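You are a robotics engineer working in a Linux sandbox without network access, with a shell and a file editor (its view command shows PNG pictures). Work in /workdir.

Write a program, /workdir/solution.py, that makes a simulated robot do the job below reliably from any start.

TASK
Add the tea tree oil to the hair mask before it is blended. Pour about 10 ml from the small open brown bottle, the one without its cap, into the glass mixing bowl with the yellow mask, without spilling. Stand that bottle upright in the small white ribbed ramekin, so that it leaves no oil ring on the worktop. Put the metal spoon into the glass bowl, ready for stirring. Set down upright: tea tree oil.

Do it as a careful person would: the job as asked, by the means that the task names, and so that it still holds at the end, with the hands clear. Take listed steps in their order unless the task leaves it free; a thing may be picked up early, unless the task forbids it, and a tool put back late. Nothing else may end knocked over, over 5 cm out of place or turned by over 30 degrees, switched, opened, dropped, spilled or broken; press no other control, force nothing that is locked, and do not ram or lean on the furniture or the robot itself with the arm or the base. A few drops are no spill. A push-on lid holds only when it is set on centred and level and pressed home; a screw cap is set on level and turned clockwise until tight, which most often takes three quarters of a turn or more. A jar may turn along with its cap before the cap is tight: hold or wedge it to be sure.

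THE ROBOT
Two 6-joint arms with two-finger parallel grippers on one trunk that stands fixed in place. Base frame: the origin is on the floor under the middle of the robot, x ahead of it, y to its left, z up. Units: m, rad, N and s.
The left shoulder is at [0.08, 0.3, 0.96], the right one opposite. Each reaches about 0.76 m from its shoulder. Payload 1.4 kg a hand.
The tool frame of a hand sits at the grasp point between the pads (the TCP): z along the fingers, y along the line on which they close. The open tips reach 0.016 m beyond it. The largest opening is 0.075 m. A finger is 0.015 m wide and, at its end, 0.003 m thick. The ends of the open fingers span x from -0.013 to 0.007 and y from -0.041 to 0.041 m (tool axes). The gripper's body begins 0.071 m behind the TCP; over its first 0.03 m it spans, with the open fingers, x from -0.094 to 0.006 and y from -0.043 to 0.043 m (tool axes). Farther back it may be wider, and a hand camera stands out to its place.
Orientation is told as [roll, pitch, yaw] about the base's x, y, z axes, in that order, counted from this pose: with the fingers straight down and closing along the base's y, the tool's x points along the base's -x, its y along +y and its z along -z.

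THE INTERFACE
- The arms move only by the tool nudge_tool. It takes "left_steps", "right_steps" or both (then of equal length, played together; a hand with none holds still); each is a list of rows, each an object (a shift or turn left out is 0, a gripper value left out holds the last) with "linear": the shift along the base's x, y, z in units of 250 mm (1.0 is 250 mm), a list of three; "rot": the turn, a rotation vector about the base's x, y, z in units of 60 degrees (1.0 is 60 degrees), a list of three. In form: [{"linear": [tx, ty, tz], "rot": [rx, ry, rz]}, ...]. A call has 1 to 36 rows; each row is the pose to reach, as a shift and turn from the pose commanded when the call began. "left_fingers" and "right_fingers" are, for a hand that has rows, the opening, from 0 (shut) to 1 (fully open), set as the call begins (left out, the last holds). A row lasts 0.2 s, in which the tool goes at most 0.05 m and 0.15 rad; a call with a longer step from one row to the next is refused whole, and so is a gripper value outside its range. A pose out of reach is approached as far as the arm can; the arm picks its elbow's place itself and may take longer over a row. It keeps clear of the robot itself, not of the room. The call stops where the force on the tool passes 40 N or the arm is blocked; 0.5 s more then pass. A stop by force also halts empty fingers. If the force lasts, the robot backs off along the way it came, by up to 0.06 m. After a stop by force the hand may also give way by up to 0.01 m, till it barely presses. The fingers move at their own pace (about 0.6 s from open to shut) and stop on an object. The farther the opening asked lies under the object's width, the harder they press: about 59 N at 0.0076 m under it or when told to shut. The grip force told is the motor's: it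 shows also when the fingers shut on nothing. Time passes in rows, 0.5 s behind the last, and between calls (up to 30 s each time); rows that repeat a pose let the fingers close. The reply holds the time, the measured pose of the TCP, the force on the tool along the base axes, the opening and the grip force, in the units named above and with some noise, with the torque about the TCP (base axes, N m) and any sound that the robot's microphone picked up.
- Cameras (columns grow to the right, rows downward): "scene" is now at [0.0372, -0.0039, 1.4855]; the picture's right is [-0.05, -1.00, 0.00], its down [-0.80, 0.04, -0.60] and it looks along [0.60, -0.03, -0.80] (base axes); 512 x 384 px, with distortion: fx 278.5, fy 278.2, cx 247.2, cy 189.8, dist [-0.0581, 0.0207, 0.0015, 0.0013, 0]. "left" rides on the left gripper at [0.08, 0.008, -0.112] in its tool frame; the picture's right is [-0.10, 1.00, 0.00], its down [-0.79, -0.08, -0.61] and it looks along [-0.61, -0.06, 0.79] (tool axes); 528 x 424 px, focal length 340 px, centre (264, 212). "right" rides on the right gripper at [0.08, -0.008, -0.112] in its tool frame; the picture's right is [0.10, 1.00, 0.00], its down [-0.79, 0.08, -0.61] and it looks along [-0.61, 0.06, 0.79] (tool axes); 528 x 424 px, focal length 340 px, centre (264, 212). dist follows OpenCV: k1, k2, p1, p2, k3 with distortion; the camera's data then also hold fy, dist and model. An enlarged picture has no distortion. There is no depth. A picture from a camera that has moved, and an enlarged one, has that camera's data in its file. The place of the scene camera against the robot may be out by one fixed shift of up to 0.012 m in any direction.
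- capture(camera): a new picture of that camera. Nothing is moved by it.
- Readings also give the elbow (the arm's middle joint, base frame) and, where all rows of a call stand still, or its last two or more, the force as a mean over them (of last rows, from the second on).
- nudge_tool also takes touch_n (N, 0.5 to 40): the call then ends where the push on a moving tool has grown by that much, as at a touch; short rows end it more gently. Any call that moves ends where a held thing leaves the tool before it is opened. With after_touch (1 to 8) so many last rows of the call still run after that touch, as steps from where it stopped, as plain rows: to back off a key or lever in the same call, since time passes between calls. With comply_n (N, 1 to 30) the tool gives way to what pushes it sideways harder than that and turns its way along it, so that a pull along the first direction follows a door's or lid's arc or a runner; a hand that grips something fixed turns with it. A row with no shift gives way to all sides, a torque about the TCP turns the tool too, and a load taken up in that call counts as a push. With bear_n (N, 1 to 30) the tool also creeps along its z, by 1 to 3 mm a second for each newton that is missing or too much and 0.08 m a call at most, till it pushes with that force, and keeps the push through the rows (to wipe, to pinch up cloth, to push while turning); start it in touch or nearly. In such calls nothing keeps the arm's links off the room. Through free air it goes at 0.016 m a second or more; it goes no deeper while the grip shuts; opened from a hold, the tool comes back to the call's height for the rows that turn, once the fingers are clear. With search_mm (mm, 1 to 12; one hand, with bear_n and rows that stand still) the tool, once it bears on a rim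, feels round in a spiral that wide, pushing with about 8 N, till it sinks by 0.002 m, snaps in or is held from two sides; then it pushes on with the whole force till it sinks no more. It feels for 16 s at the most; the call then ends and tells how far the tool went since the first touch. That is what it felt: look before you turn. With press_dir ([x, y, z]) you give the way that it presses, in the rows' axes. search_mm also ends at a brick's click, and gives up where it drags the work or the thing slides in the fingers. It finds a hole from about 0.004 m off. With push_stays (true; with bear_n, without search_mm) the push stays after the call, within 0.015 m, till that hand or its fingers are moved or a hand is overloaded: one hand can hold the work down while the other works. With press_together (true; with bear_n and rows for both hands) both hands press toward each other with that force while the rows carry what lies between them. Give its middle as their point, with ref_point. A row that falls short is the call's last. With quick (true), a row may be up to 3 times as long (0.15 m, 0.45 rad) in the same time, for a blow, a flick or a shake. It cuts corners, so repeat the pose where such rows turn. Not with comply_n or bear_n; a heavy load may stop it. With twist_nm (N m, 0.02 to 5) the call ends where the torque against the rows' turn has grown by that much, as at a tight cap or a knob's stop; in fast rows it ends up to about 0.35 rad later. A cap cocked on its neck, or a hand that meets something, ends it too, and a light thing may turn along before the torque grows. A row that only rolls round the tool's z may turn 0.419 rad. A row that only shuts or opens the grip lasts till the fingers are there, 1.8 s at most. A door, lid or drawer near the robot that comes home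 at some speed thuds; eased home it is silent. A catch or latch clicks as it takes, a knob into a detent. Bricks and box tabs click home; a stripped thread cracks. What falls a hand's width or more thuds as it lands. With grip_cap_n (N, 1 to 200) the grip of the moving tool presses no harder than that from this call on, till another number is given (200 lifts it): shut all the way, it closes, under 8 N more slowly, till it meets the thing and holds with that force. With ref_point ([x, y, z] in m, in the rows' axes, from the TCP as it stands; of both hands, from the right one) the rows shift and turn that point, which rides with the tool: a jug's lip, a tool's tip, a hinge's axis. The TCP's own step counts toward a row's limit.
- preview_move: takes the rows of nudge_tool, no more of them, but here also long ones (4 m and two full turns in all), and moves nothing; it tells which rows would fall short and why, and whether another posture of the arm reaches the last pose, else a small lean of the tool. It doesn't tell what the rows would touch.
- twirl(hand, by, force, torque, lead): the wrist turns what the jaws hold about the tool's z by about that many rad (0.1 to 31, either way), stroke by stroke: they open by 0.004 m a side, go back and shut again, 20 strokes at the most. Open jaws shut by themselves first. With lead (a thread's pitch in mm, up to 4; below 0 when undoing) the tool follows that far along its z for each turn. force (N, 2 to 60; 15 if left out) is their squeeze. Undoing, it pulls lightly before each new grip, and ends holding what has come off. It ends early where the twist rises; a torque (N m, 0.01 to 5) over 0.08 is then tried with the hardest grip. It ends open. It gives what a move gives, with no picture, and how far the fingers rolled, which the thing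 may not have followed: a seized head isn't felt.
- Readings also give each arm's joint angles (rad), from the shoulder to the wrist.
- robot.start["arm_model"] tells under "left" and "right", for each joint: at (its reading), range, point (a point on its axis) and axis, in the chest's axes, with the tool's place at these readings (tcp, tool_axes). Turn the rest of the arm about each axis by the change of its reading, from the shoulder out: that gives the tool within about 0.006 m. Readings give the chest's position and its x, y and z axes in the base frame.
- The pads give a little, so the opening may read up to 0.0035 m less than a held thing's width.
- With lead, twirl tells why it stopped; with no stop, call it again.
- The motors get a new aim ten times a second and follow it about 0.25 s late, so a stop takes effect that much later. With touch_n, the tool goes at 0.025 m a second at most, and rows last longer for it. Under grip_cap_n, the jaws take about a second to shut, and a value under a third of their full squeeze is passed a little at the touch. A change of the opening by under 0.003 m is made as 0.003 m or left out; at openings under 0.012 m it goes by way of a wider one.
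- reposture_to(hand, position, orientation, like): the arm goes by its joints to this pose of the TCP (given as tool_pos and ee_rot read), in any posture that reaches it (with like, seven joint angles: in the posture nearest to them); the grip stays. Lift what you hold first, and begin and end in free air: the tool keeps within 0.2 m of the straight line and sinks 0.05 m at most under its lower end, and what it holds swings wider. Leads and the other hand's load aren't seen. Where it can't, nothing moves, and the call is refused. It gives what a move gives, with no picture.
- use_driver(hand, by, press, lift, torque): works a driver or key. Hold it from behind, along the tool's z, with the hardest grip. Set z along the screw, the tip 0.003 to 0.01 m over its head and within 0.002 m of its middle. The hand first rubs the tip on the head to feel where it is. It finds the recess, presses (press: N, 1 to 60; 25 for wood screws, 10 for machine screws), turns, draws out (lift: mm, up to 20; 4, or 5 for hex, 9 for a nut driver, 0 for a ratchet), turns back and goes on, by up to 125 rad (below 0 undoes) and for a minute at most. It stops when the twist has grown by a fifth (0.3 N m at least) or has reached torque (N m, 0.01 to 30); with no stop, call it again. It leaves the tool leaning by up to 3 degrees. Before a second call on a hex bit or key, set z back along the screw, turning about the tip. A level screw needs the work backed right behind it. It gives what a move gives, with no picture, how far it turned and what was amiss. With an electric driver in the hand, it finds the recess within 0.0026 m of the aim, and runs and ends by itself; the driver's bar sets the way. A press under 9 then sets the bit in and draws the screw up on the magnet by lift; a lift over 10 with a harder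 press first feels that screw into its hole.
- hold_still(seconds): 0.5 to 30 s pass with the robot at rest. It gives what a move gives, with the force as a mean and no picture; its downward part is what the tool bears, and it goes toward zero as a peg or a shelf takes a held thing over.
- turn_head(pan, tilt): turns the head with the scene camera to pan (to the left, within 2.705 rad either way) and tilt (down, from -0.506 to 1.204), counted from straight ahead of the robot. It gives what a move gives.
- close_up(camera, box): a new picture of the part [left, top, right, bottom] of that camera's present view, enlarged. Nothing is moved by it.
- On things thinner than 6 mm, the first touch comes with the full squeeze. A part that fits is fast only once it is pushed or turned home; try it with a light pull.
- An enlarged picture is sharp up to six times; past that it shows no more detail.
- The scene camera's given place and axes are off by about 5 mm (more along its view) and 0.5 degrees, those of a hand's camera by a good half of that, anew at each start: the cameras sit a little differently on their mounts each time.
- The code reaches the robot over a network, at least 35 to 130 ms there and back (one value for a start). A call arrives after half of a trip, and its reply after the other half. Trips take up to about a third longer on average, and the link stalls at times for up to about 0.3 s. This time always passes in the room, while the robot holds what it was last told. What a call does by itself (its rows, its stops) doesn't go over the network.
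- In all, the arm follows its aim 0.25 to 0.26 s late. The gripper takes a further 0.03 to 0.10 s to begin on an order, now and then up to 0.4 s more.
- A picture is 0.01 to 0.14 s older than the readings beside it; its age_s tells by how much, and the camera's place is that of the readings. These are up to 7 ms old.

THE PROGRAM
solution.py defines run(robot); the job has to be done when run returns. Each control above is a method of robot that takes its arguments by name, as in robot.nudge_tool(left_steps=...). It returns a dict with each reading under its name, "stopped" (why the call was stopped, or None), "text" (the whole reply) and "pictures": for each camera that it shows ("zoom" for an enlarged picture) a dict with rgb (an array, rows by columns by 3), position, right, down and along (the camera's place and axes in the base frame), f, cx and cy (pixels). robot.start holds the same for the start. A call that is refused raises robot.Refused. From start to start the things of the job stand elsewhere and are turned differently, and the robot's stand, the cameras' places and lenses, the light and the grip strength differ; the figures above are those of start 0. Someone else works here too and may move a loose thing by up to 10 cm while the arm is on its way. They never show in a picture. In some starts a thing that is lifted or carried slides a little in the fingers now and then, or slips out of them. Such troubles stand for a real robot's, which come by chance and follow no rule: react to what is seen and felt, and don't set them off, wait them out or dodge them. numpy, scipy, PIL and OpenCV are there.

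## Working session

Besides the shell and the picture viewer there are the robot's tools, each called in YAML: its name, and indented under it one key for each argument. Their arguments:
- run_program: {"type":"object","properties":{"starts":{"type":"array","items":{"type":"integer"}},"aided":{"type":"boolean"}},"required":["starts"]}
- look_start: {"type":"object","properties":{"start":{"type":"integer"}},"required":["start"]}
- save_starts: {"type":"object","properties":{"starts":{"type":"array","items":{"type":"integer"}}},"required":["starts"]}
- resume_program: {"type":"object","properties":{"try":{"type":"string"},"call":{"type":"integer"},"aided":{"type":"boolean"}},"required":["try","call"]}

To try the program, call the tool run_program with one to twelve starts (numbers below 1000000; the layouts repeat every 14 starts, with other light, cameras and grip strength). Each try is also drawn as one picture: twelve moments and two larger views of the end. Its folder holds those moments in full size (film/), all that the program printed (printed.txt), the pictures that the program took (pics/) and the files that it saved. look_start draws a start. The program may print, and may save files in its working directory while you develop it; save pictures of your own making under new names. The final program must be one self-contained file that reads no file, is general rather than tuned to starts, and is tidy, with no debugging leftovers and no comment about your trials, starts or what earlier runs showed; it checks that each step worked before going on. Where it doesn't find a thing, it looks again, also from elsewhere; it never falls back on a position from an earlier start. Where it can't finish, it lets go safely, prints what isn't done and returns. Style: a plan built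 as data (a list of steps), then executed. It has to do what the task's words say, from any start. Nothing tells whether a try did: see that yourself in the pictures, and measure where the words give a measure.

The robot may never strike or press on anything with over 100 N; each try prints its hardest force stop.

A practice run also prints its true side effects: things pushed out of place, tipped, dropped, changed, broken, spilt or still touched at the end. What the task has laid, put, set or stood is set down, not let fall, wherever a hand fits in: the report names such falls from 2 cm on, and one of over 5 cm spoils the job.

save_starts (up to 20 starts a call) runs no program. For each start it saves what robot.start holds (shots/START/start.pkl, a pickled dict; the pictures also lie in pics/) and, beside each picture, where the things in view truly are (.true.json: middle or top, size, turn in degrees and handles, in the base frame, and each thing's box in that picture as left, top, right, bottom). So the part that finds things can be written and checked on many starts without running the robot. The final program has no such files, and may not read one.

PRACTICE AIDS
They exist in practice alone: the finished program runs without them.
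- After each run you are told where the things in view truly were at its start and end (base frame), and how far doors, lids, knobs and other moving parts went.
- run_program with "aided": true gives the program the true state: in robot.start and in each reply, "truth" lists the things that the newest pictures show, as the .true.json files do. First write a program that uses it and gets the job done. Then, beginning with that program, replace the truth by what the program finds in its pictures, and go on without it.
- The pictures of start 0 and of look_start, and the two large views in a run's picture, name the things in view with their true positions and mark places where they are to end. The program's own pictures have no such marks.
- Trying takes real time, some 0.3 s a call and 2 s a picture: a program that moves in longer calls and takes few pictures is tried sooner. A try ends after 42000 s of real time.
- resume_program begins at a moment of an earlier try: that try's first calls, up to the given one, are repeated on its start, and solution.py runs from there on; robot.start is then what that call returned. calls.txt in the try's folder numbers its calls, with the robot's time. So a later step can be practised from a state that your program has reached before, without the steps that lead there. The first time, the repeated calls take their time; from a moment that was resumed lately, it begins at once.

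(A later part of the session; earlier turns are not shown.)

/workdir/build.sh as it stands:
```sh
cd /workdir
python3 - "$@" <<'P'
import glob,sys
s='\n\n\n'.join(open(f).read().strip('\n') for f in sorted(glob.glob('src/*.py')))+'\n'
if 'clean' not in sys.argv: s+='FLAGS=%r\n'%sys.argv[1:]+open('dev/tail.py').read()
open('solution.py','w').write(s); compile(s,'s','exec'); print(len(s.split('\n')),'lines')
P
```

```bash
cd /workdir; cat src/c_arm.py src/d_survey.py src/e_oil.py
```

```text
# ---------------------------------------------------------------- the robot

class Trouble(Exception):
    """A step did not work."""


class Link:
    """The robot with its latest readings."""

    def __init__(self, robot):
        self.robot, self.state = robot, dict(robot.start)

    def call(self, control, **arguments):
        reply = getattr(self.robot, control)(**arguments)
        self.state.update(reply)
        return reply

    def close_up(self, camera, view, point, half_width):
        """An enlarged picture round a point; `view` is what that camera now sees in full."""
        half = np.clip(half_width * view.f / max(view.depth(point), 0.02) / view.size[0], 1 / 12, 1 / 2) * view.size
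        middle = np.clip(view.project(point), half, view.size - half)
        box = np.round(np.r_[middle - half, middle + half]).astype(int).tolist()
        return self.call('close_up', camera=camera, box=box)['pictures']['zoom']


def hand_shape(opening):
    """Points on the fingers, the gripper's body and its camera, in the tool frame."""
    fingers = [(x, side * (opening / 2 + 0.0065 - 0.22 * z), z) for z in np.linspace(0.016, -0.06, 6)
               for x in np.linspace(0.007, z - 0.027, 3) for side in (-1, 1)]
    body = itertools.product(np.linspace(0.006, -0.094, 5), np.linspace(-0.043, 0.043, 5), (-0.071, -0.105, -0.14))
    stalk = [(x, 0, -0.114) for x in (0.02, 0.04, 0.06)]
    camera = itertools.product((0.073, 0.101), (-0.02, 0.02), (-0.108, -0.134))
    return np.array([*fingers, *body, *stalk, *camera])


class Arm:
    """One arm. Its joints truly stand a little off their readings; these offsets are learnt from
    how upright and how high the things on the worktop appear in the hand's camera."""

    JOINTS = [0, 1, 3, 4, 5, 6]

    def __init__(self, link, side):
        self.link, self.side, self.outward = link, side, 1 if side == 'left' else -1
        model, chest = link.state['arm_model'][side], np.array(link.state['chest position'])
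        self.zero, self.limits, points, axes = (np.array(model[key])[self.JOINTS] for key in ('at', 'range', 'point', 'axis'))
        self.points, self.axes = points + chest, axes / np.linalg.norm(axes, axis=1, keepdims=True)
        upper, lower = np.diff(self.points[1:4], axis=0)
        self.limits[2, 0] = self.zero[2] - np.arccos(unit(upper) @ unit(lower)) + 0.2  # short of a straight elbow
        self.tool = frame(model['tcp'] + chest, model['tool_axes'])
        self.offsets, self.doubt, self.learnt_at = np.zeros(6), np.eye(6) * (2 * DEG) ** 2, self.zero
        self.view = Picture(link.state['pictures'][side])
        self.mount = inv(self.read_pose()) @ self.view.pose
        self.load = self.held = self.taken_at = self.grip_width = None

    def chain(self, joints):
        """The tool's pose, and a point on each joint's axis with its direction."""
        pose, points, axes = np.eye(4), [], []
        for point, axis, angle in zip(self.points, self.axes, joints - self.zero):
            points.append(pose[:3, :3] @ point + pose[:3, 3])
            axes.append(pose[:3, :3] @ axis)
            step = turn(axis * angle)
            step[:3, 3] = point - step[:3, :3] @ point
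            pose = pose @ step
        return pose @ self.tool, np.array(points), np.array(axes)

    def pose_at(self, joints):
        return self.chain(joints)[0]

    def solve(self, target, joints):
        """Joints near the given ones that put the tool at the target, or None."""
        for _ in range(16):
            pose, points, axes = self.chain(joints)
            error = np.r_[target[:3, 3] - pose[:3, 3], 0.2 * cv2.Rodrigues(target[:3, :3] @ pose[:3, :3].T)[0].ravel()]
            if np.abs(error).max() < 5e-5:
                return joints
            jacobian = np.c_[np.cross(axes, pose[:3, 3] - points), 0.2 * axes]
            step = np.linalg.solve(jacobian @ jacobian.T + 1e-5 * np.eye(6), jacobian @ error)
            joints = joints + step * min(1.0, 0.4 / np.abs(step).max())
        return None

    def margin(self, joints):
        """How far the joints stay from the ends of their ranges."""
        if joints is None:
            return -1.0
        read = joints - self.offsets
        return min((read - self.limits[:, 0]).min(), (self.limits[:, 1] - read).min())

    def reach(self, target, near=None, margin=0.08):
        joints = self.solve(target, self.zero if near is None else near)
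        return joints if self.margin(joints) >= margin else None

    def reading(self, name):
        return self.link.state[f'{self.side}_{name}']

    def read_pose(self):
        axes = Rotation.from_euler('xyz', self.reading('ee_rot')).as_matrix()
        return frame(self.reading('tool_pos'), axes.T) @ hand_pose(np.zeros(3), 0, 0)

    def joints(self):
        read = np.array(self.reading('joint angles'))[self.JOINTS]
        finer = self.solve(self.read_pose(), read)
        return (read if finer is None or np.abs(finer - read).max() > 0.02 else finer) + self.offsets

    def pose(self):
        return self.pose_at(self.joints())

    def learn(self, model, pose):
        """Corrects the offsets by a thing seen standing on the worktop; gives its corrected pose."""
        joints = self.joints()
        before, points, axes = self.chain(joints)
        middle = place(pose, model.middle)
        leans = model.turn_axes(pose, place(before, self.mount[:3, 3]))
        miss = np.r_[WORKTOP + model.middle[2] - middle[2], leans @ np.cross(pose[:3, 2], UP)]
        effect = np.vstack([np.cross(axes, middle - points)[:, 2], leans @ axes.T])
        self.doubt += np.eye(6) * (0.5 * DEG) ** 2 * np.linalg.norm(joints - self.learnt_at)
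        gain = self.doubt @ effect.T @ inv(effect @ self.doubt @ effect.T + np.diag(np.square(model.errors)))
        self.offsets = self.offsets + gain @ miss
        self.doubt -= gain @ effect @ self.doubt
        self.learnt_at = self.joints()
        return self.pose() @ inv(before) @ pose

    def corrected(self, data):
        return Picture(data, self.pose() @ inv(self.read_pose()))

    def look(self):
        return self.corrected(self.link.call('capture', camera=self.side)['pictures'][self.side])

    def look_at(self, model, pose, margin=0.045):
        """An enlarged picture of a thing."""
        self.view.pose = self.pose() @ self.mount
        return self.corrected(self.link.close_up(self.side, self.view, place(pose, model.middle), model.extent + margin))

    def follow(self, path, pace):
        """Moves through a list of joint angles, starting and stopping softly."""
        path = np.array([self.joints(), *path])
        poses = [self.pose_at(joints - self.offsets) for joints in path]
        lengths = [max(np.linalg.norm(move) / 0.03, np.linalg.norm(rot) / 0.09)
                   for move, rot in map(difference, poses[1:], poses)]
        run = np.r_[0, np.cumsum(lengths)]
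        count = int(1.5 * run[-1] / pace) + 2
        at = run[-1] * (1 - np.cos(np.linspace(0, PI, count + 1))) / 2
        poses = [self.pose_at(joints - self.offsets) for joints in np.transpose([np.interp(at, run, q) for q in path.T])]
        for first in range(0, count, 36):
            rows = [{'linear': (move / 0.25).tolist(), 'rot': (rot / (60 * DEG)).tolist()}
                    for move, rot in (difference(pose, poses[first]) for pose in poses[first + 1:first + 37])]
            stopped = self.link.call('nudge_tool', **{f'{self.side}_steps': rows})['stopped']
            self.check_grip()
            if stopped:
                raise Trouble(f'the {self.side} arm was stopped: {stopped}')

    def swing(self, goal):
        """A path on which all joints move evenly."""
        start = self.joints()
        return list(np.linspace(start, goal, int(np.abs(goal - start).max() / 0.08) + 2)[1:])

    def trace(self, poses):
        """Joint angles along straight lines through the poses, or None where they are out of reach."""
        path = [self.joints()]
        for goal in poses:
            begin = self.pose_at(path[-1])
            move, rot = difference(goal, begin)
            for share in np.linspace(0, 1, int(max(np.linalg.norm(move) / 0.02, np.linalg.norm(rot) / 0.1)) + 2)[1:]:
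                path.append(self.reach(blend(begin, goal, share), path[-1], margin=-0.02))
                if path[-1] is None:
                    return None
        return path[1:]

    def move(self, *poses, pace=1.0, within=None):
        """Moves along straight lines; with `within`, makes up for the sag till it is that near."""
        for _ in range(4):
            path = self.trace(poses)
            if path is None:
                raise Trouble(f'a pose is out of reach of the {self.side} arm')
            self.follow(path, pace)
            poses = poses[-1:]
            move, rot = difference(poses[0], self.pose())
            if within is None or max(np.linalg.norm(move), 0.15 * np.linalg.norm(rot)) < within:
                return

    def fingers(self, opening, force=200):
        """Opens or shuts the fingers to a width; gives the width at which they stop."""
        self.link.call('nudge_tool', grip_cap_n=force,
                       **{f'{self.side}_steps': [{}] * 8, f'{self.side}_fingers': opening / 0.075})
        return self.reading('opening')

    def check_grip(self):
        if self.load and self.reading('opening') < 0.2 * self.grip_width:
            name, self.load = self.load.name, None
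            raise Trouble(f'the {name} slipped out of the fingers')

    def grip(self, model, pose, widths, force):
        """Shuts the fingers on a thing, which they centre between them."""
        held = inv(self.pose()) @ pose
        width = self.fingers(0, force)
        if not widths[0] < width < widths[1]:
            self.fingers(widths[1] + 0.02)
            raise Trouble(f'the fingers missed the {model.name}')
        self.load, self.grip_width, self.taken_at = model, width, self.pose()
        self.held = shift(-Y * place(held, model.middle)[1]) @ held

    def release(self, opening):
        self.load = None
        self.fingers(opening)

    def lower(self, pose, step=0.004):
        """Goes down to a pose, and a little farther, till a support holds the tool back for two steps."""
        for up in (0.02, 0.01):
            self.move(shift(UP * up) @ pose, pace=0.3)
        heights = [np.inf, np.inf, self.pose()[2, 3]]
        while heights[-1] > pose[2, 3] - 0.009:
            if heights[-3] - heights[-1] < step / 2:
                return self.move(shift(UP * step) @ self.pose(), pace=0.15)
            self.move(shift(-UP * step) @ self.pose(), pace=0.15)
            heights.append(self.pose()[2, 3])

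    def bearing(self, point):
        return heading_of(point - self.points[0])

    def high(self, pose):
        """The pose, raised as needed for the hand and its load to pass over the things on the worktop."""
        points = hand_shape(0.075)
        if self.load:
            points = np.r_[points, place(self.held, self.load.surface)]
        return shift(UP * max(SAFE_HEIGHT - place(pose, points)[:, 2].min(), 0)) @ pose

    def leaned(self, pose, high=False):
        """The pose, leaning outward as far as the wrist needs; with `high`, also at a safe height."""
        axis = np.cross(direction(self.bearing(pose[:3, 3])), UP)
        for lean in np.r_[0:0.7:0.07, -0.07:-0.4:-0.07, 0]:
            other = about(pose[:3, 3], axis * lean) @ pose
            other = self.high(other) if high else other
            if self.reach(other) is not None:
                break
        return other

    def rise(self):
        pose = self.pose()
        if self.high(pose)[2, 3] > pose[2, 3] + 0.008:
            self.move(self.leaned(pose, high=True), pace=0.7)

    def travel(self, target, pace=0.8):
        goal = self.reach(target, margin=0.02)
        if goal is None:
            raise Trouble(f'a pose is out of reach of the {self.side} arm')
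        if np.abs(goal - self.joints()).max() > 0.05:
            self.rise()
            self.follow(self.swing(goal), pace)

    def park(self):
        """Goes out of the scene camera's sight."""
        self.travel(hand_pose([0.26, 0.6 * self.outward, 1.13], 0.98 * self.outward, 0.7))

    def face(self, point, distance, row):
        """Goes where its camera sees a point from as far above as it can, `row` off its axis."""
        for lean in np.arange(0.3, 1.2, 0.05):
            pose = hand_pose(np.zeros(3), self.bearing(point), lean)
            pose = self.high(shift(point - place(pose @ self.mount, distance * unit([0, row, 1]))) @ pose)
            if self.reach(pose, margin=0.15) is not None:
                return self.travel(pose)
        raise Trouble(f'the {self.side} hand cannot get a view')

    def ease(self, poses):
        """How far from their ends the joints stay at all these poses, up to what is ample."""
        least, joints = 0.3, self.zero
        for pose in poses:
            joints = self.solve(pose, joints)
            least = min(least, self.margin(joints))
            if least < 0:
                return -1.0
        return least


# ---------------------------------------------------------------- the worktop from the scene camera

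def tint(rgb):
    """Warmth, greenness and brightness, on a scale on which a shadow changes only the last."""
    r, g, b = np.moveaxis(np.log(rgb + 6), -1, 0)
    return np.stack([r - b, 2 * g - r - b, (r + g + b) / 3], -1)


class PlanView(Picture):
    """Pictures from one eye, joined into one that looks straight down on the worktop."""

    def __init__(self, tiles, step=0.0015):
        xs, ys, eye = np.arange(0.92, 0.28, -step), np.arange(0.60, -0.66, -step), tiles[0].eye
        self.ground = np.stack(np.broadcast_arrays(xs[:, None], ys, WORKTOP), -1)
        rgb = np.full(self.ground.shape, np.nan, np.float32)
        for tile in tiles:
            shown = tile.shows(self.ground)
            rgb[shown] = tile.colours(self.ground[shown])
        worktop = np.nanmedian(rgb[(xs > 0.55) & (xs < 0.75)], (0, 1))
        super().__init__(dict(rgb=np.where(np.isnan(rgb), worktop, rgb), position=eye, right=-Y, down=-X, along=-UP,
                              f=(eye[2] - WORKTOP) / step, cx=(ys[0] - eye[1]) / step + 0.5, cy=(xs[0] - eye[0]) / step + 0.5))
        warm, green, bright = np.moveaxis(tint(cv2.GaussianBlur(self.rgb, (0, 0), 1.0)) - tint(worktop), -1, 0)
        self.maps = dict(bare=warm > -0.22, cool=warm <= -0.22, brown=(bright < -0.15) & (warm > -0.45),
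                         yellow=(green > 0.05) & (bright > 0.2))

    def sample(self, mask, points):
        return ndimage.map_coordinates(mask, self.project(points).T[::-1], order=0)

    def likeness(self, model, pose):
        """How well the least fitting of a thing's colours is borne out, from 0 to 1."""
        return min(self.sample(self.maps[colour], place(pose, points)).mean() for colour, points in COLOURS[model].items())

    def candidates(self, model, count=3):
        """The likeliest poses of a thing, well apart from each other."""
        cell, headings = (0.16, np.arange(0, 360, 5) * DEG) if model is SPOON else (0.06, [0.0])
        spots = itertools.product(np.arange(0.32 + cell / 2, 0.80, cell), np.arange(-0.60 + cell / 2, 0.52, cell), headings)
        fits = (slide_fit(self, model, shift([x, y, WORKTOP]) @ turn(UP * heading), 0.55 * cell) for x, y, heading in spots)
        found = []
        for _, pose in ranked((score + 0.4 * self.likeness(model, pose), pose) for score, pose in fits):
            if len(found) < count and all(np.linalg.norm(pose[:3, 3] - other[:3, 3]) > 0.03 for other in found):
                found.append(pose)
        return found

    def find(self, model, close_up):
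        """Tries a thing's likeliest poses in enlarged pictures; gives the best one, or None."""
        fits = [(0.5, None)]
        for guess in self.candidates(model):
            if self.likeness(model, guess) > 0.45 and ranked(fits)[0][0] < 0.62:
                fits.append(fit(close_up(model, guess), model, guess, SCENE, int(model is SPOON)))
        return ranked(fits)[0][1]

    def clutter(self, known):
        """Points that may be taken up by other things than the known ones."""
        mask = self.maps['cool'].astype(np.uint8)
        for model, pose in known.items():
            hull = cv2.convexHull(self.project(place(pose, model.surface)).astype(np.int32))
            cv2.polylines(cv2.fillConvexPoly(mask, hull, 0), [hull], True, 0, 9)
        _, labels, stats, _ = cv2.connectedComponentsWithStats(mask)
        cupboards = stats[:, cv2.CC_STAT_WIDTH] > 0.45 * self.size[0]
        mask = (~cupboards & (stats[:, cv2.CC_STAT_AREA] > 60))[labels] & (mask > 0)
        layer, layers = self.ground[::4, ::4].reshape(-1, 3), []
        for _ in range(22):
            layers.append(layer[self.sample(mask, layer)])
            layer = layers[-1] + UP * 0.008
        return np.concatenate(layers)


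def circle(radius, height, angles=np.arange(0, 2 * PI, PI / 6)):
    return np.stack(np.broadcast_arrays(radius * np.cos(angles), radius * np.sin(angles), height), -1)


COLOURS = {
    BOTTLE: dict(brown=np.arange(0.054, 0.075, 0.003)[:, None] * UP, bare=circle(0.026, 0, np.linspace(2, 2 * PI - 2, 7))),
    BOWL: dict(yellow=circle(0.033, 0.025)),
    RAMEKIN: dict(cool=circle(0.03, 0.046), bare=circle(0.055, 0, np.linspace(2, 2 * PI - 2, 7))),
    SPOON: dict(cool=[SPOON.spine(x) for x in np.r_[-0.085:-0.03:0.01, 0.045:0.085:0.01]],
                bare=[(x, y, 0) for x in np.arange(-0.09, 0.02, 0.02) for y in (-0.018, 0.018)]),
}
# ---------------------------------------------------------------- the oil and the mask

LEVELS = np.arange(0.0215, 0.057, 0.00025)
LABEL_TOP = 0.041
ML_PER_RAD = 1.2 / DEG


def level_evidence(picture, pose):
    """For each of LEVELS, how well the bottle's front shows oil below it and none above. The oil turns
    the brown glass greenish; below the shoulder it shows only in the gap between the label's ends."""
    front = unit(place(inv(pose), picture.eye) * [1, 1, 0])
    across = np.linspace(-0.9, 0.9, 110)[:, None]
    around = across * np.cross(UP, front) + np.sqrt(1 - across ** 2) * front
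    points = LEVELS[:, None, None] * UP + np.interp(LEVELS, BOTTLE.z, BOTTLE.r)[:, None, None] * around
    tints = tint(ndimage.uniform_filter(picture.colours(place(pose, points)), (3, 9, 1)))
    warm, green, _ = np.moveaxis(tints - np.median(tints[LEVELS > 0.052], (0, 1)), -1, 0)
    low_warm, low_green = (np.median(channel[LEVELS < 0.025], 0) for channel in (warm, green))
    gap, shoulder = (low_green > 0.05) & (low_warm > -0.3), (LEVELS >= LABEL_TOP)[:, None]
    halfway = np.where(shoulder, 0.06, np.clip(low_green, 0.05, 0.2) / 2)
    return np.cumsum((np.clip(green / halfway - 1, -1, 1) * (gap | shoulder)).sum(1))


def oil_volume(evidence):
    """The millilitres in the bottle, or None where no level stands out."""
    level = LEVELS[evidence.argmax()]
    if level < 0.025 or evidence.max() - evidence[np.abs(LEVELS - level) > 0.003].max() < 75:
        return None
    return np.interp(level, [0.003, 0.043, 0.047, 0.049, 0.052, 0.057], [0, 25.7, 28.1, 29.1, 30.2, 31.3])


def tilt_that_leaves(volume):
    return 77 * DEG + (25.7 - volume) / ML_PER_RAD


def mask_offset(picture, bowl, step=0.004):
    """How far the yellow mask appears from where it should lie in the bowl."""
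    offsets = np.stack(np.broadcast_arrays(np.arange(-40, 41)[:, None] * step, np.arange(-40, 41) * step, 0), -1)
    points = bowl[:3, 3] + UP * 0.025 + offsets
    red, green, blue = np.moveaxis(picture.colours(points), -1, 0)
    seen = picture.shows(points) & (red > 90)
    yellow = (green > 0.8 * red) & (blue < 0.86 * green) & (green > 130)
    distance = np.linalg.norm(offsets, axis=-1)
    disc = (distance < 0.052)[26:-26, 26:-26]
    support = ndimage.convolve(seen * (2.0 * yellow - 1), disc / disc.sum(), mode='constant') - distance
    return offsets.reshape(-1, 3)[support.argmax()]
```

```bash
cd /workdir; head -c 29000 src/f_job.py
```

```text
# ---------------------------------------------------------------- the job

DOSE, FIRST_DOSE, DOSE_SLACK = 10.0, 7.0, 1.0
READY_TILT = 58 * DEG
RAMEKIN_FLOOR = 0.008
GAUGE_POINT = np.array([0.38, 0, 1.03])
HEAD_POSES = [(0.0, 0.88), (0.25, 0.8), (-0.25, 0.8), (0.0, 1.0)]


def best(options, what):
    """The option with the highest worth, of (worth, option) pairs."""
    worth, option = ranked([*options, (-np.inf, None)])[0]
    if worth == -np.inf:
        raise Trouble(f'there is no way to {what}')
    return option


def bottle_grasp(bottle, heading, back=0.0, up=0.0, lean=55 * DEG):
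    return hand_pose(bottle[:3, 3] - (0.011 + back) * direction(heading) + UP * (0.038 + up), heading, lean)


def pouring_bottle(bowl, way, tilt):
    """The bottle tilted with its mouth over the bowl, rolled so that the oil passes beside the fingers."""
    heading, roll, offset = way
    early = max(70 * DEG - tilt, 0)
    mouth = bowl[:3, 3] + offset + UP * (0.125 + 0.05 * early)
    return shift(mouth) @ turn(UP * heading) @ turn(Y * tilt) @ turn(UP * (roll + 1.2 * early)) @ shift(-UP * BOTTLE.height)


def spoon_grasp(along, flip, lean):
    """The tool in the spoon's frame, astride the handle with its tips on the worktop."""
    return hand_pose([along, 0, 0.016 * np.cos(lean) + max(0.007 * np.sin(lean), -0.013 * np.sin(lean))], flip, lean)


def lying_spoon(bowl, heading, pitch, roll):
    """The spoon with its head in the mask and its handle just over the rim."""
    ahead, height = (np.interp(pitch / DEG, [20, 25, 35], values) for values in ([0.052, 0.040, 0.025], [0.031, 0.022, 0.013]))
    tip = bowl[:3, 3] + ahead * direction(heading) + UP * height
    return shift(tip) @ turn(UP * heading) @ turn(Y * pitch) @ turn(X * roll) @ shift(-SPOON.spine(0.0945))


def holds_bottle(picture, ramekin):
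    return fit(picture, BOTTLE, shift(UP * RAMEKIN_FLOOR) @ ramekin, Doubt(0.013, 0.004, DEG), 0)[0] > 0.4


def holds_spoon(picture, bowl):
    poses = (lying_spoon(bowl, heading * DEG, pitch * DEG, 0) for heading in range(0, 360, 4) for pitch in (24, 29, 34))
    return fit(picture, SPOON, ranked(slide_fit(picture, SPOON, pose, 0.01) for pose in poses)[0][1], NEAR)[0] > 0.33


class Job:
    """What is known of the job. `surveyed` holds poses as the scene camera sees them, `places` as the
    arm at work does."""

    def __init__(self, robot):
        self.link = Link(robot)
        self.left, self.right = Arm(self.link, 'left'), Arm(self.link, 'right')
        self.surveyed, self.places, self.bowl_bias = {}, {}, None
        self.head_poses = collections.deque(HEAD_POSES)
        self.scene = self.clutter = self.stock = self.last_tilt = None
        self.poured = 0.0
        self.bottle_stands = self.spoon_lies = False

    # ------------------------------------------------------------ looking

    def scene_close_up(self, model, pose, margin=0.045):
        return Picture(self.link.close_up('scene', self.scene, place(pose, model.middle), model.extent + margin))

    def survey(self):
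        """With the hands clear, sees what is done and finds the things that are needed next."""
        self.left.park()
        self.right.park()
        pan, tilt = self.head_poses[0]
        self.link.call('turn_head', pan=pan, tilt=tilt)
        self.scene = Picture(self.link.call('capture', camera='scene')['pictures']['scene'])
        plan = PlanView([Picture(self.link.close_up('scene', self.scene, np.array([0.53, y, WORKTOP]), 0.28))
                         for y in (0.27, -0.35, -0.04)])
        found = {model: self.locate(plan, model) for model in (BOWL, RAMEKIN)}
        loaded = self.left.load or self.right.load
        if self.dosed() and not loaded:
            self.bottle_stands = holds_bottle(self.scene_close_up(RAMEKIN, found[RAMEKIN]), found[RAMEKIN])
            self.spoon_lies = holds_spoon(self.scene_close_up(BOWL, found[BOWL], 0.07), found[BOWL])
        if not loaded and not (self.bottle_stands and self.spoon_lies):
            model, arm = (SPOON, self.right) if self.bottle_stands else (BOTTLE, self.left)
            found[model] = self.locate(plan, model, arm)
        self.surveyed, self.clutter = found, plan.clutter(found)
        self.places = {model: shift(UP * (WORKTOP - pose[2, 3])) @ pose for model, pose in found.items()}
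        if loaded:
            self.places[BOWL] = shift(self.bowl_bias) @ found[BOWL]

    def locate(self, plan, model, arm=None):
        """Finds a thing with the scene camera, else with a hand's camera. After a miss the head looks
        another way."""
        pose = plan.find(model, self.scene_close_up)
        for y in (0.4, 0.15) if arm else ():
            if pose is None:
                arm.face(np.array([0.55, y * arm.outward, WORKTOP]), 0.4, -0.25)
                pose = PlanView([arm.look()]).find(model, arm.look_at)
        if pose is None:
            self.head_poses.rotate(-1)
            raise Trouble(f'the {model.name} is not found')
        return pose

    def forget(self):
        self.surveyed, self.places = {}, {}

    def spot(self, arm, model, doubt=NEAR):
        """A thing's pose in a hand's camera, and the share of its outline that is in view."""
        guess = self.places[model]
        picture = arm.look() if doubt is WIDE else arm.look_at(model, guess, 1.2 * model.extent)
        score, pose = fit(picture, model, guess, doubt)
        points, _, weights = model.outline(pose, picture.eye)
        shown = np.average(picture.shows(points), weights=weights)
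        if score < 0.4 * max(shown, 0.5):
            raise Trouble(f'the {model.name} is no longer where it was')
        return pose, shown

    def sight(self, arm, model, doubt=NEAR):
        """Places a thing anew with a hand's camera."""
        pose, shown = self.spot(arm, model, doubt)
        self.places[model] = model.level(arm.learn(model, pose) if shown > 0.85 else pose)
        return self.places[model]

    def visit(self, arm, model):
        """Looks at a thing from above with a hand's camera."""
        distance, row = (0.31, -0.44) if arm.load else (0.17 + 1.6 * model.extent, -0.3)
        arm.face(place(self.places[model], model.middle), distance + 0.05 * (model is BOWL), row)
        return self.sight(arm, model, WIDE)

    def visit_bowl(self, arm):
        """Measures how the arm's view of the bowl differs from the scene camera's, while the hand is empty."""
        self.bowl_bias = self.visit(arm, BOWL)[:3, 3] - self.surveyed[BOWL][:3, 3]
        self.check_bowl()

    def check_bowl(self):
        bowl = self.surveyed[BOWL]
        plan = PlanView([self.scene_close_up(BOWL, bowl, 0.13)])
        here, anywhere = (slide_fit(plan, BOWL, bowl, reach)[0] for reach in (0.008, 0.11))
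        if here < max(0.2, 0.7 * anywhere):
            raise Trouble('the bowl is no longer where it was')

    def judge(self, arm, opening, handled):
        """Gives a function that rates poses by how well the hand reaches them and how much room it has."""
        things = [place(pose, model.surface) for model, pose in self.places.items() if model is not handled]
        obstacles, shape = spatial.cKDTree(np.concatenate([self.clutter, *things])), hand_shape(opening)

        def worth(poses):
            ease = arm.ease(poses)
            if ease < 0.06:
                return -np.inf
            hand = np.array([place(pose, shape) for pose in poses])
            over_worktop = np.where(shape[:, 2] < -0.05, hand[..., 2] - WORKTOP + 0.012, np.inf)
            gaps = np.minimum(obstacles.query(hand, distance_upper_bound=0.05)[0], over_worktop)
            return ease - np.linalg.norm(np.exp(-gaps.ravel() / 0.007))
        return worth

    def best_heading(self, arm, point, poses_at, opening):
        bearing, worth = arm.bearing(point), self.judge(arm, opening, BOTTLE)
        return best([(worth(poses_at(bearing + off)) - 0.1 * abs(off), bearing + off)
                     for off in np.arange(-60, 61, 7.5) * DEG], 'bring the hand there')

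    # ------------------------------------------------------------ the bottle

    def take_bottle(self):
        arm = self.left
        arm.fingers(0.064)
        self.visit(arm, RAMEKIN)
        self.visit_bowl(arm)
        bottle = self.visit(arm, BOTTLE)
        stages = [(0.04, 0.085, 42 * DEG), (0.04, 0.035), ()]
        heading = self.best_heading(arm, bottle[:3, 3], lambda h: [bottle_grasp(bottle, h, *s) for s in stages[1:]], 0.064)
        for stage in stages:
            arm.move(arm.leaned(bottle_grasp(bottle, heading, *stage)), pace=0.5, within=None if stage else 0.003)
            bottle = self.sight(arm, BOTTLE)
        arm.move(bottle_grasp(bottle, heading), pace=0.4, within=0.002)
        arm.grip(BOTTLE, bottle @ turn(UP * heading), (0.026, 0.036), 40)
        arm.move(shift(UP * 0.02) @ arm.pose(), pace=0.3)
        arm.rise()
        self.check_hold()

    def check_hold(self):
        """Sees how the bottle sits in the fingers; gives the picture and the bottle's pose in it."""
        arm = self.left
        guess = arm.pose() @ arm.held
        picture = arm.look_at(BOTTLE, guess, 0.03)
        score, pose = fit(picture, BOTTLE, guess, Doubt(0.01, 0.01, 7 * DEG))
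        if score < 0.3:
            raise Trouble('the bottle is not seen in the fingers')
        seen, middle = inv(arm.pose()) @ pose, place(arm.held, BOTTLE.middle)
        pitch = difference(seen, arm.held)[1] * Y
        slide = (place(seen, BOTTLE.middle) - middle) * [1, 0, 1]
        arm.held = shift(slide) @ about(middle, pitch * (abs(pitch[1]) > 3 * DEG)) @ arm.held
        return picture, pose

    def gauge(self):
        """The millilitres in the bottle, or None. The other hand looks from behind the label if need be."""
        arm, upright = self.left, shift(GAUGE_POINT) @ turn(UP * -100 * DEG)
        arm.travel(upright @ inv(arm.held), 0.7)
        for _ in range(3):
            self.link.call('hold_still', seconds=1)
            evidence = level_evidence(*self.check_hold())
            if tilt_of(arm.pose() @ arm.held) < 2.5 * DEG:
                break
            arm.move(upright @ inv(arm.held), pace=0.3)
        for heading in np.array([57, 98, 78]) * DEG:
            if oil_volume(evidence) is not None:
                break
            pose = hand_pose(np.zeros(3), heading, 60 * DEG)
            lens = GAUGE_POINT + UP * 0.035 - 0.23 * direction(heading)
            self.right.travel(shift(lens - place(pose, self.right.mount[:3, 3])) @ pose, 1.0)
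            picture = self.right.look_at(BOTTLE, shift(GAUGE_POINT), 0.04)
            score, pose = fit(picture, BOTTLE, shift(GAUGE_POINT), WIDE, free_turns=1)
            if score > 0.35:
                evidence = evidence + level_evidence(picture, pose)
        self.right.park()
        return oil_volume(evidence)

    def read_stock(self):
        self.stock = self.gauge()
        if self.stock is None:
            raise Trouble('the level of the oil cannot be seen')

    def pouring_way(self, steepest):
        arm, bowl = self.left, self.places[BOWL]
        bearing = arm.bearing(bowl[:3, 3])
        worth, options = self.judge(arm, 0.032, BOTTLE), []
        for swing, roll, near in itertools.product(range(70, 141, 10), (50, 56, 62), (0.012, 0.035)):
            way = (bearing - swing * DEG, roll * DEG, -near * direction(bearing))
            poses = [pouring_bottle(bowl, way, tilt) @ inv(arm.held) for tilt in (READY_TILT, 70 * DEG, steepest)]
            options.append((worth(poses) - (roll - 50) / 100 - 3 * near, way))
        return best(options, 'pour into the bowl')

    def tip(self, way, tilt):
        """Tilts the bottle over the bowl till no more runs out, and back; notes the tilt reached."""
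        arm = self.left

        def poses(first, last):
            return [pouring_bottle(self.places[BOWL], way, t) @ inv(arm.held) for t in np.linspace(first, last, 5)]

        arm.travel(poses(READY_TILT, tilt)[0], 0.7)
        self.check_bowl()
        if np.linalg.norm(mask_offset(arm.look(), self.places[BOWL])) > 0.025:
            raise Trouble('the bowl is not under the bottle')
        self.check_hold()
        try:
            arm.move(*poses(READY_TILT, tilt - 3 * DEG), pace=0.5)
            arm.move(poses(READY_TILT, tilt)[-1], pace=0.15)
            self.link.call('hold_still', seconds=3)
        finally:
            self.last_tilt = tilt_of(arm.pose() @ arm.held)
            arm.move(*poses(self.last_tilt, READY_TILT), pace=0.7)
            self.link.call('hold_still', seconds=1.5)

    def pour(self):
        """Pours short of the dose at first, then tops up by what the level in the bottle shows."""
        way = self.pouring_way(tilt_that_leaves(self.stock - DOSE) + 4 * DEG)
        for _ in range(5):
            aim = DOSE if self.poured > 1 else FIRST_DOSE
            if self.last_tilt is None:
                tilt = tilt_that_leaves(self.stock - aim)
            else:
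                tilt = self.last_tilt + min((aim - self.poured) / ML_PER_RAD, 5 * DEG)
            self.tip(way, tilt)
            left = self.gauge()
            self.poured = aim if left is None else self.stock - left
            if self.dosed():
                return
        raise Trouble(f'only {self.poured:.1f} ml have run out')

    def dosed(self):
        return self.poured > DOSE - DOSE_SLACK

    def stand_bottle(self):
        arm = self.left
        ramekin = self.visit(arm, RAMEKIN)
        self.check_hold()

        def tool(heading, back, up):
            foot = self.places[RAMEKIN][:3, 3] + (0.002 - back) * direction(heading) + UP * (RAMEKIN_FLOOR + up)
            return shift(foot) @ turn(UP * heading) @ inv(arm.held)

        stages = [(0.06, 0.085), (0, 0.055)]
        heading = self.best_heading(arm, ramekin[:3, 3], lambda h: [tool(h, *s) for s in stages + [(0, 0)]], 0.042)
        for stage in stages:
            arm.move(tool(heading, *stage), pace=0.5)
            self.sight(arm, RAMEKIN)
        arm.lower(tool(heading, 0, 0))
        arm.release(0.042)
        arm.move(shift(UP * 0.04 - 0.04 * direction(heading)) @ arm.pose(), pace=0.4)
        self.forget()

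    # ------------------------------------------------------------ the spoon

    def laying_options(self, held):
        """Rated poses of the tool with the spoon lying in the bowl."""
        arm, bowl = self.right, self.places[BOWL]
        worth, options = self.judge(arm, 0.025, SPOON), []
        ahead = arm.bearing(bowl[:3, 3]) + (0 if held[0, 0] < 0 else PI)
        for off, pitch, lean in itertools.product(np.arange(-80, 81, 20), (20, 25, 34), (0, 15, 30)):
            heading = ahead + off * DEG
            outward = np.sign(np.sin(arm.bearing(bowl[:3, 3]) - heading))
            laid = lying_spoon(bowl, heading, pitch * DEG, outward * lean * DEG) @ inv(held)
            options.append((worth([laid, shift(UP * 0.025) @ laid]) + pitch / 70 - lean / 250 - abs(off) / 2000, laid))
        return options

    def spoon_options(self):
        """Rated grasps of the spoon, from which it can also be laid in the bowl."""
        spoon, worth = self.places[SPOON], self.judge(self.right, 0.035, SPOON)
        options = []
        for flip, alongs, leans in ((0, [-0.01], range(45, 0, -10)), (PI, [0.0, 0.016], range(-4, 45, 6))):
            for along in alongs:
                grasps = [spoon_grasp(along, flip, lean * DEG) for lean in leans]
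                rated = [(worth([spoon @ grasp, shift(UP * 0.02) @ spoon @ grasp]), grasp) for grasp in grasps]
                options += [(value + ranked(self.laying_options(inv(grasp)))[0][0] - along, grasp)
                            for value, grasp in [pair for pair in rated if pair[0] > -np.inf][:3]]
        return options

    def take_spoon(self):
        arm = self.right
        arm.fingers(0.04)
        self.visit_bowl(arm)
        spoon = self.visit(arm, SPOON)
        grasp = best(self.spoon_options(), 'move the spoon')
        heading = heading_of(np.cross((spoon @ grasp)[:3, 1], UP))
        arm.move(arm.leaned(hand_pose(spoon[:3, 3] + UP * 0.07 - 0.035 * direction(heading), heading, 0)), pace=0.6)
        spoon = self.sight(arm, SPOON)
        arm.move(arm.leaned(shift(UP * 0.03) @ spoon @ grasp), pace=0.5)
        aside = (inv(spoon) @ self.spot(arm, SPOON)[0])[1, 3]
        arm.lower(spoon @ shift(Y * aside) @ grasp)
        self.bowl_bias += UP * np.clip((arm.pose() - spoon @ grasp)[2, 3], -0.005, 0.005)
        self.places[BOWL] = shift(self.bowl_bias) @ self.surveyed[BOWL]
        arm.grip(SPOON, arm.pose() @ inv(grasp), (0.002, 0.012), 25)
        arm.move(shift(UP * 0.02) @ arm.pose(), pace=0.3)
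        arm.rise()

    def lay_spoon(self):
        arm = self.right
        laid = best(self.laying_options(arm.held), 'lay the spoon in the bowl')
        over = arm.leaned(laid, high=True)
        arm.travel(over, 0.7)
        self.check_bowl()
        arm.move(shift(UP * 0.02) @ laid, pace=0.4)
        self.check_bowl()
        arm.move(laid, pace=0.2)
        arm.release(0.025)
        arm.move(shift(UP * 0.025) @ arm.pose(), over, pace=0.4)
        self.forget()

    def let_go(self):
        """Sets what is still held down where it was taken."""
        for arm in (self.left, self.right):
            if arm.load:
                arm.travel(arm.high(arm.taken_at), 0.6)
                arm.lower(arm.taken_at)
                arm.release(arm.grip_width + 0.025)
            arm.park()


Step = collections.namedtuple('Step', 'text action done attempts')

PLAN = [
    Step('look over the worktop with the hands clear', Job.survey, lambda job: job.surveyed, 14),
    Step('pick up the open bottle', Job.take_bottle, lambda job: job.left.load or job.bottle_stands, 5),
    Step('read the level of the oil', Job.read_stock, lambda job: job.stock is not None, 3),
    Step('pour 10 ml into the bowl', Job.pour, Job.dosed, 4),
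    Step('stand the bottle in the ramekin', Job.stand_bottle, lambda job: job.bottle_stands, 4),
    Step('pick up the spoon', Job.take_spoon, lambda job: job.right.load or job.spoon_lies, 5),
    Step('lay the spoon in the bowl', Job.lay_spoon, lambda job: job.spoon_lies, 4),
]


def run(robot):
    """Does the first step of the plan that is not seen to be done, till none is left."""
    job = Job(robot)
    attempts = collections.Counter()

    def open_steps():
        return [step for step in PLAN if not step.done(job)]

    def attempt(text, action):
        attempts[text] += 1
        try:
            action(job)
        except (Trouble, robot.Refused) as trouble:
            print(f'Could not {text}: {trouble}.')
            job.forget()

    while (steps := open_steps()) and attempts[steps[0].text] < steps[0].attempts:
        attempt(steps[0].text, steps[0].action)
    if steps:
        attempt('let go', Job.let_go)
        print('Not done: ' + '; '.join(step.text for step in steps) + '.')
    else:
        print(f'Done: about {job.poured:.1f} ml poured, the bottle stands in the ramekin, the spoon lies in the bowl.')
```

```bash
cd /workdir; cat dev/tail.py; cat dev/d.sh; ls runs; sh dev/d.sh 014_start36 | tail -60
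```

```text
# ================= dev instrumentation
import pickle, time, traceback, builtins
np.set_printoptions(precision=1,suppress=True,linewidth=190)
_DBG=open('dbg.txt','w'); _LOG=[]; _T={}; _N=[0]; _J=[]; _FITS=[]
_NAMES={'bottle':'tea tree oil bottle','bowl':'glass mixing bowl','ramekin':'ramekin','spoon':'spoon'}
def dbg(*a): builtins.print('[%d]'%_N[0],*a,file=_DBG,flush=True)
_call=Link.call
def _lcall(self,c,**k):
    r=_call(self,c,**k); _N[0]+=1
    if 'reach' in r['text']: dbg('!!',[l[:150] for l in r['text'].split('\n') if 'reach' in l])
    if r.get('stopped'): dbg('stopped',r['stopped'])
    for l in r['text'].split('\n'):
        if 'sound' in l or 'heard' in l: dbg('SOUND',l[:150])
    if 'truth' in r:
        for t in r['truth']:
            o=_T.get(t['name'])
            if o and 'egg' not in t['name'] and 'size' in t and np.linalg.norm(np.subtract(o['centre'],t['centre']))>0.004 and o['foot_top_z'][0]<0.903 and t['foot_top_z'][0]<0.903: dbg('MOVED',t['name'],o['centre'],t['centre'],o['yaw'],t['yaw'])
            _T[t['name']]=t
    j=_J[0] if _J else None
    _LOG.append((c,k,r,j and dict(off=(j.left.offsets.copy(),j.right.offsets.copy()),held=(j.left.held,j.right.held),places={m.name:p for m,p in j.places.items()})))
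    return r
Link.call=_lcall
_init=Job.__init__
def _jinit(self,robot):
    _init(self,robot); _J.append(self); _LOG.append(('start',{},robot.start,None))
    _T.update({t['name']:t for t in robot.start.get('truth',[])})
Job.__init__=_jinit
_fit=fit
def fit(picture,model,guess,*a,**k):
    s,p=_fit(picture,model,guess,*a,**k)
    o=model.outline(p,picture.eye); t=_T.get(_NAMES.get(model.name))
    mid=place(p,model.middle)
    dbg('  fit',model.name,'%.2f shown %.2f'%(s,np.average(picture.shows(o[0]),weights=o[2])),'d',(mid-place(guess,model.middle))*1000,'rot',difference(p,guess)[1]/DEG,*(('err',(mid-t['centre'])*1000,'tilt',t['tilt']) if t else ()))
    _FITS.append((_N[0],model.name,picture.pose,guess,p,s))
    return s,p
def _wrap(cls,name,show):
    f=getattr(cls,name)
    def g(self,*a,**k):
        r=f(self,*a,**k); dbg(name,show(self,a,r)); return r
    setattr(cls,name,g)
_ov=oil_volume
def oil_volume(e):
    u=LEVELS>0.0; l=LEVELS[u][e[u].argmax()]
    dbg('  level %.1f conf %.1f'%(l*1000,e[u].max()-e[u&(np.abs(LEVELS-l)>0.003)].max()),_ov(e)); return _ov(e)
_mo=mask_offset
def mask_offset(*a):
    r=_mo(*a); dbg('  mask',r*1000); return r
_best=best
def best(o,w):
    x=ranked(o)[0]; dbg('  best',w,'%.2f'%x[0],np.round(x[1]/DEG) if np.ndim(x[1][0] if isinstance(x[1],tuple) else x[1])==0 and not isinstance(x[1],tuple) else ([round(x[1][0]/DEG),round(x[1][1]/DEG),x[1][2]*1000] if isinstance(x[1],tuple) else np.round(x[1][:3,2],2).tolist())); return _best(o,w)
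_wrap(Job,'tip',lambda s,a,r:'aim %.1f got %.1f'%(a[1]/DEG,s.last_tilt/DEG))
_wrap(Arm,'fingers',lambda s,a,r:(s.side,a,r))
_lower=Arm.lower
def _lw(self,pose,*a):
    mv=self.move; out=[]
    def m(*p,**k):
        mv(*p,**k); t=_T.get(_NAMES['bottle' if self.side=='left' else 'spoon'])
        out.append('%.1f/%.1fN%s'%((self.pose()[2,3]-pose[2,3])*1000,self.reading('ft_force')[2],'/%d'%round(t['foot_top_z'][0]*1000) if t and self.load else ''))
    self.move=m
    try: _lower(self,pose,*a)
    finally: del self.move; dbg('lower',*out,'lateral',(self.pose()-pose)[:2,3]*1000)
Arm.lower=_lw
_cb=Job.check_bowl
def _checkb(self):
    global slide_fit
    sf=slide_fit; out=[]
    def f(*a):
        r=sf(*a); out.append('%.2f %s'%(r[0],(r[1]-a[2])[:2,3]*1000)); return r
    slide_fit=f
    try: _cb(self)
    finally: slide_fit=sf; dbg('  bowl check',*out)
    if self.right.load and 'spoon' in _T:
        p=self.right.pose()@self.right.held; t=_T['spoon']; dbg('  spoon in hand: true tilt',t['tilt'],'believed %.0f'%(tilt_of(p)/DEG),'true-believed',(t['centre']-place(p,SPOON.middle))*1000,'bowl',(_T[_NAMES['bowl']]['centre']-place(self.places[BOWL],BOWL.middle))*1000)
Job.check_bowl=_checkb
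if 'BLIND' in FLAGS:
    _find=PlanView.find
    PlanView.find=lambda s,m,c: None if m in (BOTTLE,SPOON) and s.eye[2]>1.4 and s.eye[0]<0.2 else _find(s,m,c)
_ch=Job.check_hold
def _chh(self):
    h=self.left.held; r=_ch(self); a=self.left
    dbg('  held',place(a.held,BOTTLE.middle)*1000,'pitch %.1f'%(difference(inv(a.pose())@r[1],h)[1][1]/DEG),'believed tilt %.1f'%(tilt_of(a.pose()@a.held)/DEG)); return r
Job.check_hold=_chh
_rel=Arm.release
def _release(self,o):
    self.look(); n=_NAMES[self.load.name]; t=_T.get(n); m=self.load; b=place(self.pose()@self.held,m.middle); _rel(self,o); self.look(); u=_T.get(n)
    if t: dbg('  release',t['centre'],t['tilt'],'->',u['centre'],u['tilt'],'believed',np.round(b,3).tolist())
Arm.release=_release
_grip=Arm.grip
def _gr(self,m,*a):
    self.look(); t=_T.get(_NAMES[m.name]); _grip(self,m,*a); self.look(); u=_T.get(_NAMES[m.name])
    if t: dbg('  grip',t['centre'],t['yaw'],'->',u['centre'],u['yaw'],u['tilt'])
Arm.grip=_gr
_wrap(Arm,'learn',lambda s,a,r:(s.side,s.offsets/DEG))
def _step(st):
    def f(job):
        dbg('STEP',st.text,'t=%.0f'%job.link.state['t'])
        try: st.action(job)
        except Exception as e: dbg('TROUBLE',repr(e),[(x.name,x.lineno) for x in traceback.extract_tb(e.__traceback__)][1:]); raise
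    return st._replace(action=f)
PLAN=[_step(s) for s in PLAN]
_run=run
def run(robot):
    try: _run(robot)
    finally: pickle.dump(_LOG,open('log.pkl','wb')); pickle.dump(_FITS,open('fits.pkl','wb'))
#!/bin/sh
# usage: d.sh RUN [from]  -- compact debug log
grep -v "learn (\|^\[[0-9]*\] fingers ('[a-z]*', (0\.[0-9]*,)" runs/$1/dbg.txt | awk -v a=${2:-0} -v b=${3:-9999} '{n=substr($1,2)+0; if(n>=a&&n<=b) print}' | uniq | sed 's/  */ /g; s/ shown 1.00//; s/ tilt 0$//; s/\[ /[/g' | cut -c1-200
002_start1
003_start0
004_start0
005_start0
006_start0
006_start1
006_start10
006_start11
006_start2
006_start3
006_start4
006_start5
006_start6
006_start7
006_start8
006_start9
007_start0
008_start0
009_start4
009_start5
009_start8
009_start9
010_start4
010_start5
010_start8
010_start9
011_start0
011_start4
012_start2
012_start4
012_start7
012_start9
013_start25
013_start27
013_start29
013_start31
013_start33
013_start34
014_start36
014_start38
[48] bowl check 0.46 [-0. 0.] 0.46 [-0. 0.]
[49] mask [0. 16. 0.]
[50] fit bottle 0.67 d [-2.3 1. -1.3] rot [0.3 -0.4 0.1] err [-6. 6.2 -0.1] tilt 57
[50] held [-8.9 0. 7.2] pitch 0.4 believed tilt 56.9
[55] tip aim 80.1 got 80.2
[59] fit bottle 0.69 d [-3.1 -0.4 -0.6] rot [-0. -0.2 -0. ] err [-7.3 4.6 0.2] tilt 1
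[59] held [-8.9 0. 8.2] pitch 0.0 believed tilt 0.8
[59] level 21.5 conf 0.0 None
[61] fit bottle 0.49 d [8.8 -11.3 5.1] rot [2.2 3. -0. ] err [0.8 -6.3 -1. ] tilt 1
[61] level 38.3 conf 349.4 22.64812500000001
[63] level 38.3 conf 349.4 22.64812500000001
[65] bowl check 0.45 [-0. 0.] 0.45 [-0. 0.]
[66] mask [0. 16. 0.]
[67] fit bottle 0.69 d [-2. 0.6 -1.8] rot [0.3 -0.3 0.2] err [-5.3 5.8 0.6] tilt 57
[67] held [-9.1 0. 7.8] pitch 0.4 believed tilt 57.0
[72] tip aim 83.2 got 83.5
[76] fit bottle 0.69 d [-2.8 0.8 -0.3] rot [-0. -0. -0.] err [-6.8 5.9 0. ]
[76] held [-8.6 0. 7.7] pitch -0.0 believed tilt 0.4
[76] level 30.8 conf 22.0 None
[78] fit bottle 0.50 d [8.2 -10.7 6.6] rot [2.8 3.8 0. ] err [1.2 -6.7 -0.5]
[78] level 31.5 conf 513.5 18.31125000000001
[80] level 31.5 conf 513.5 18.31125000000001
[80] STEP stand the bottle in the ramekin t=171
[82] fit ramekin 0.78 shown 0.86 d [-4.9 7.9 0.3] rot [0.7 0.2 -0. ] err [-7.2 8.6 0.1]
[83] fit bottle 0.65 d [-1. -1.9 -0.6] rot [0.1 0.4 0. ] err [-4.2 5.6 -4.5] tilt 31
[83] held [-7.8 0. 7.9] pitch 0.4 believed tilt 31.1
[83] best bring the hand there -0.60 3.0
[85] fit ramekin 0.56 shown 0.75 d [2.6 -0.9 -0.6] rot [0.1 -1.5 0. ] err [-3.9 4.9 -0.7]
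[87] fit ramekin 0.52 shown 0.73 d [-0.9 2.5 -0.7] rot [0.1 -1.2 -0. ] err [-4.8 7.4 -1.3]
[95] lower 26.7/2.9N/936 11.0/1.4N/920 7.4/2.0N/917 2.8/2.1N/912 -1.2/1.0N/908 -1.3/2.9N/908 -1.4/4.1N/908 -1.2/0.4N/908 lateral [5.4 -1.2]
[98] release [0.422, 0.216, 0.948] 3 -> [0.423, 0.216, 0.948] 0 believed [0.416, 0.225, 0.946]
[99] STEP look over the worktop with the hands clear t=204
[107] fit bowl 0.84 d [-8.3 2.1 9.6] rot [0. 0. 0.] err [5. 0.1 9.6]
[108] fit ramekin 0.87 d [-7.4 -4. 9.6] rot [0. 0. 0.] err [2.6 -4.4 9.4]
[109] fit bottle 0.71 d [10.7 -1.9 0.8] rot [0. 0. 0.] err [3.3 -3.3 10.3]
[110] fit spoon 0.26 d [3.2 -1.1 2.8] rot [-0.7 0. 0.7] err [19. 254. 70.1]
[113] fit spoon 0.77 shown 0.98 d [0.1 -0.4 -0.6] rot [0. 0. 2.] err [8.2 -1.7 0.4]
[113] STEP pick up the spoon t=220
[116] fit bowl 0.59 d [-8. -6.3 -0.2] rot [1.9 -0.3 -0. ] err [-3.1 -6.2 -0.2]
[117] bowl check 0.65 [-0. -1.4] 0.65 [-0. -1.4]
[119] fit spoon 0.68 shown 0.95 d [-18.4 -7.3 8.1] rot [0. -0. -0.1] err [-10.2 -9. 9.1]
[119] best move the spoon 0.79 [0.57, 0.0, -0.82]
[121] fit spoon 0.84 d [5.9 1.4 -1.3] rot [0.4 0.6 -0.6] err [-1.4 -7.3 2.6]
[123] fit spoon 0.67 shown 0.86 d [1.7 5.1 -0.7] rot [0.3 0.5 1. ] err [1.4 -2.4 0.7]
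[134] lower 20.6/1.8N 13.7/1.2N 9.8/1.8N 8.2/1.6N 5.1/1.9N 1.4/1.6N -2.2/1.5N -6.8/2.1N -8.5/4.8N -8.6/5.8N -8.5/3.5N lateral [0.2 0. ]
[136] fingers ('right', (0, 25), 0.0068)
[137] grip [0.487, -0.314, 0.909] -30.0 -> [0.488, -0.314, 0.909] -30.0 0
[138] MOVED spoon [0.488, -0.314, 0.909] [0.48, -0.314, 0.913] -30.0 -30.0
[139] STEP lay the spoon in the bowl t=271
[139] best lay the spoon in the bowl 0.50 [0.23, 0.11, -0.97]
[141] bowl check 0.51 [-0. -1.4] 0.51 [-0. -1.4]
[141] spoon in hand: true tilt 16 believed 15 true-believed [-4.2 1.6 6.1] bowl [1.6 11.9 5.2]
[143] bowl check 0.43 [-1.4 0. ] 0.43 [-1.4 0. ]
[143] spoon in hand: true tilt 20 believed 20 true-believed [-3.7 2.3 6.7] bowl [1.6 11.9 5.2]
[147] release [0.431, -0.112, 0.965] 21 -> [0.435, -0.11, 0.955] 32 believed [0.435, -0.114, 0.959]
[148] STEP look over the worktop with the hands clear t=287
[156] fit bowl 0.79 d [-8.5 2.1 9.9] rot [0. 0. 0.] err [4.7 0.1 9.9]
[157] fit ramekin 0.88 d [-7.3 -4. 9.5] rot [0. 0. 0.] err [2.6 -4.3 9.3]
[158] fit bottle 0.70 d [10.8 -1.9 0.6] rot [0. 0. 0.] err [3.5 -3.3 10.1]
[159] fit spoon 0.55 d [-1. 0.5 0.7] rot [0.3 -0.3 0.2] err [-5.7 1.7 24.2] tilt 32
```

```bash
cd /workdir; sed -i 's/self.places\[BOWL\])) > 0.025:/self.places[BOWL])) > 0.03:/' src/f_job.py; grep -n "mask_offset" src/f_job.py; sh build.sh; tail -c 300 solution.py; grep -n "^FLAGS" solution.py
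```

```text
242:        if np.linalg.norm(mask_offset(arm.look(), self.places[BOWL])) > 0.03:
1220 lines
'TROUBLE',repr(e),[(x.name,x.lineno) for x in traceback.extract_tb(e.__traceback__)][1:]); raise
    return st._replace(action=f)
PLAN=[_step(s) for s in PLAN]
_run=run
def run(robot):
    try: _run(robot)
    finally: pickle.dump(_LOG,open('log.pkl','wb')); pickle.dump(_FITS,open('fits.pkl','wb'))
1113:FLAGS=[]
```

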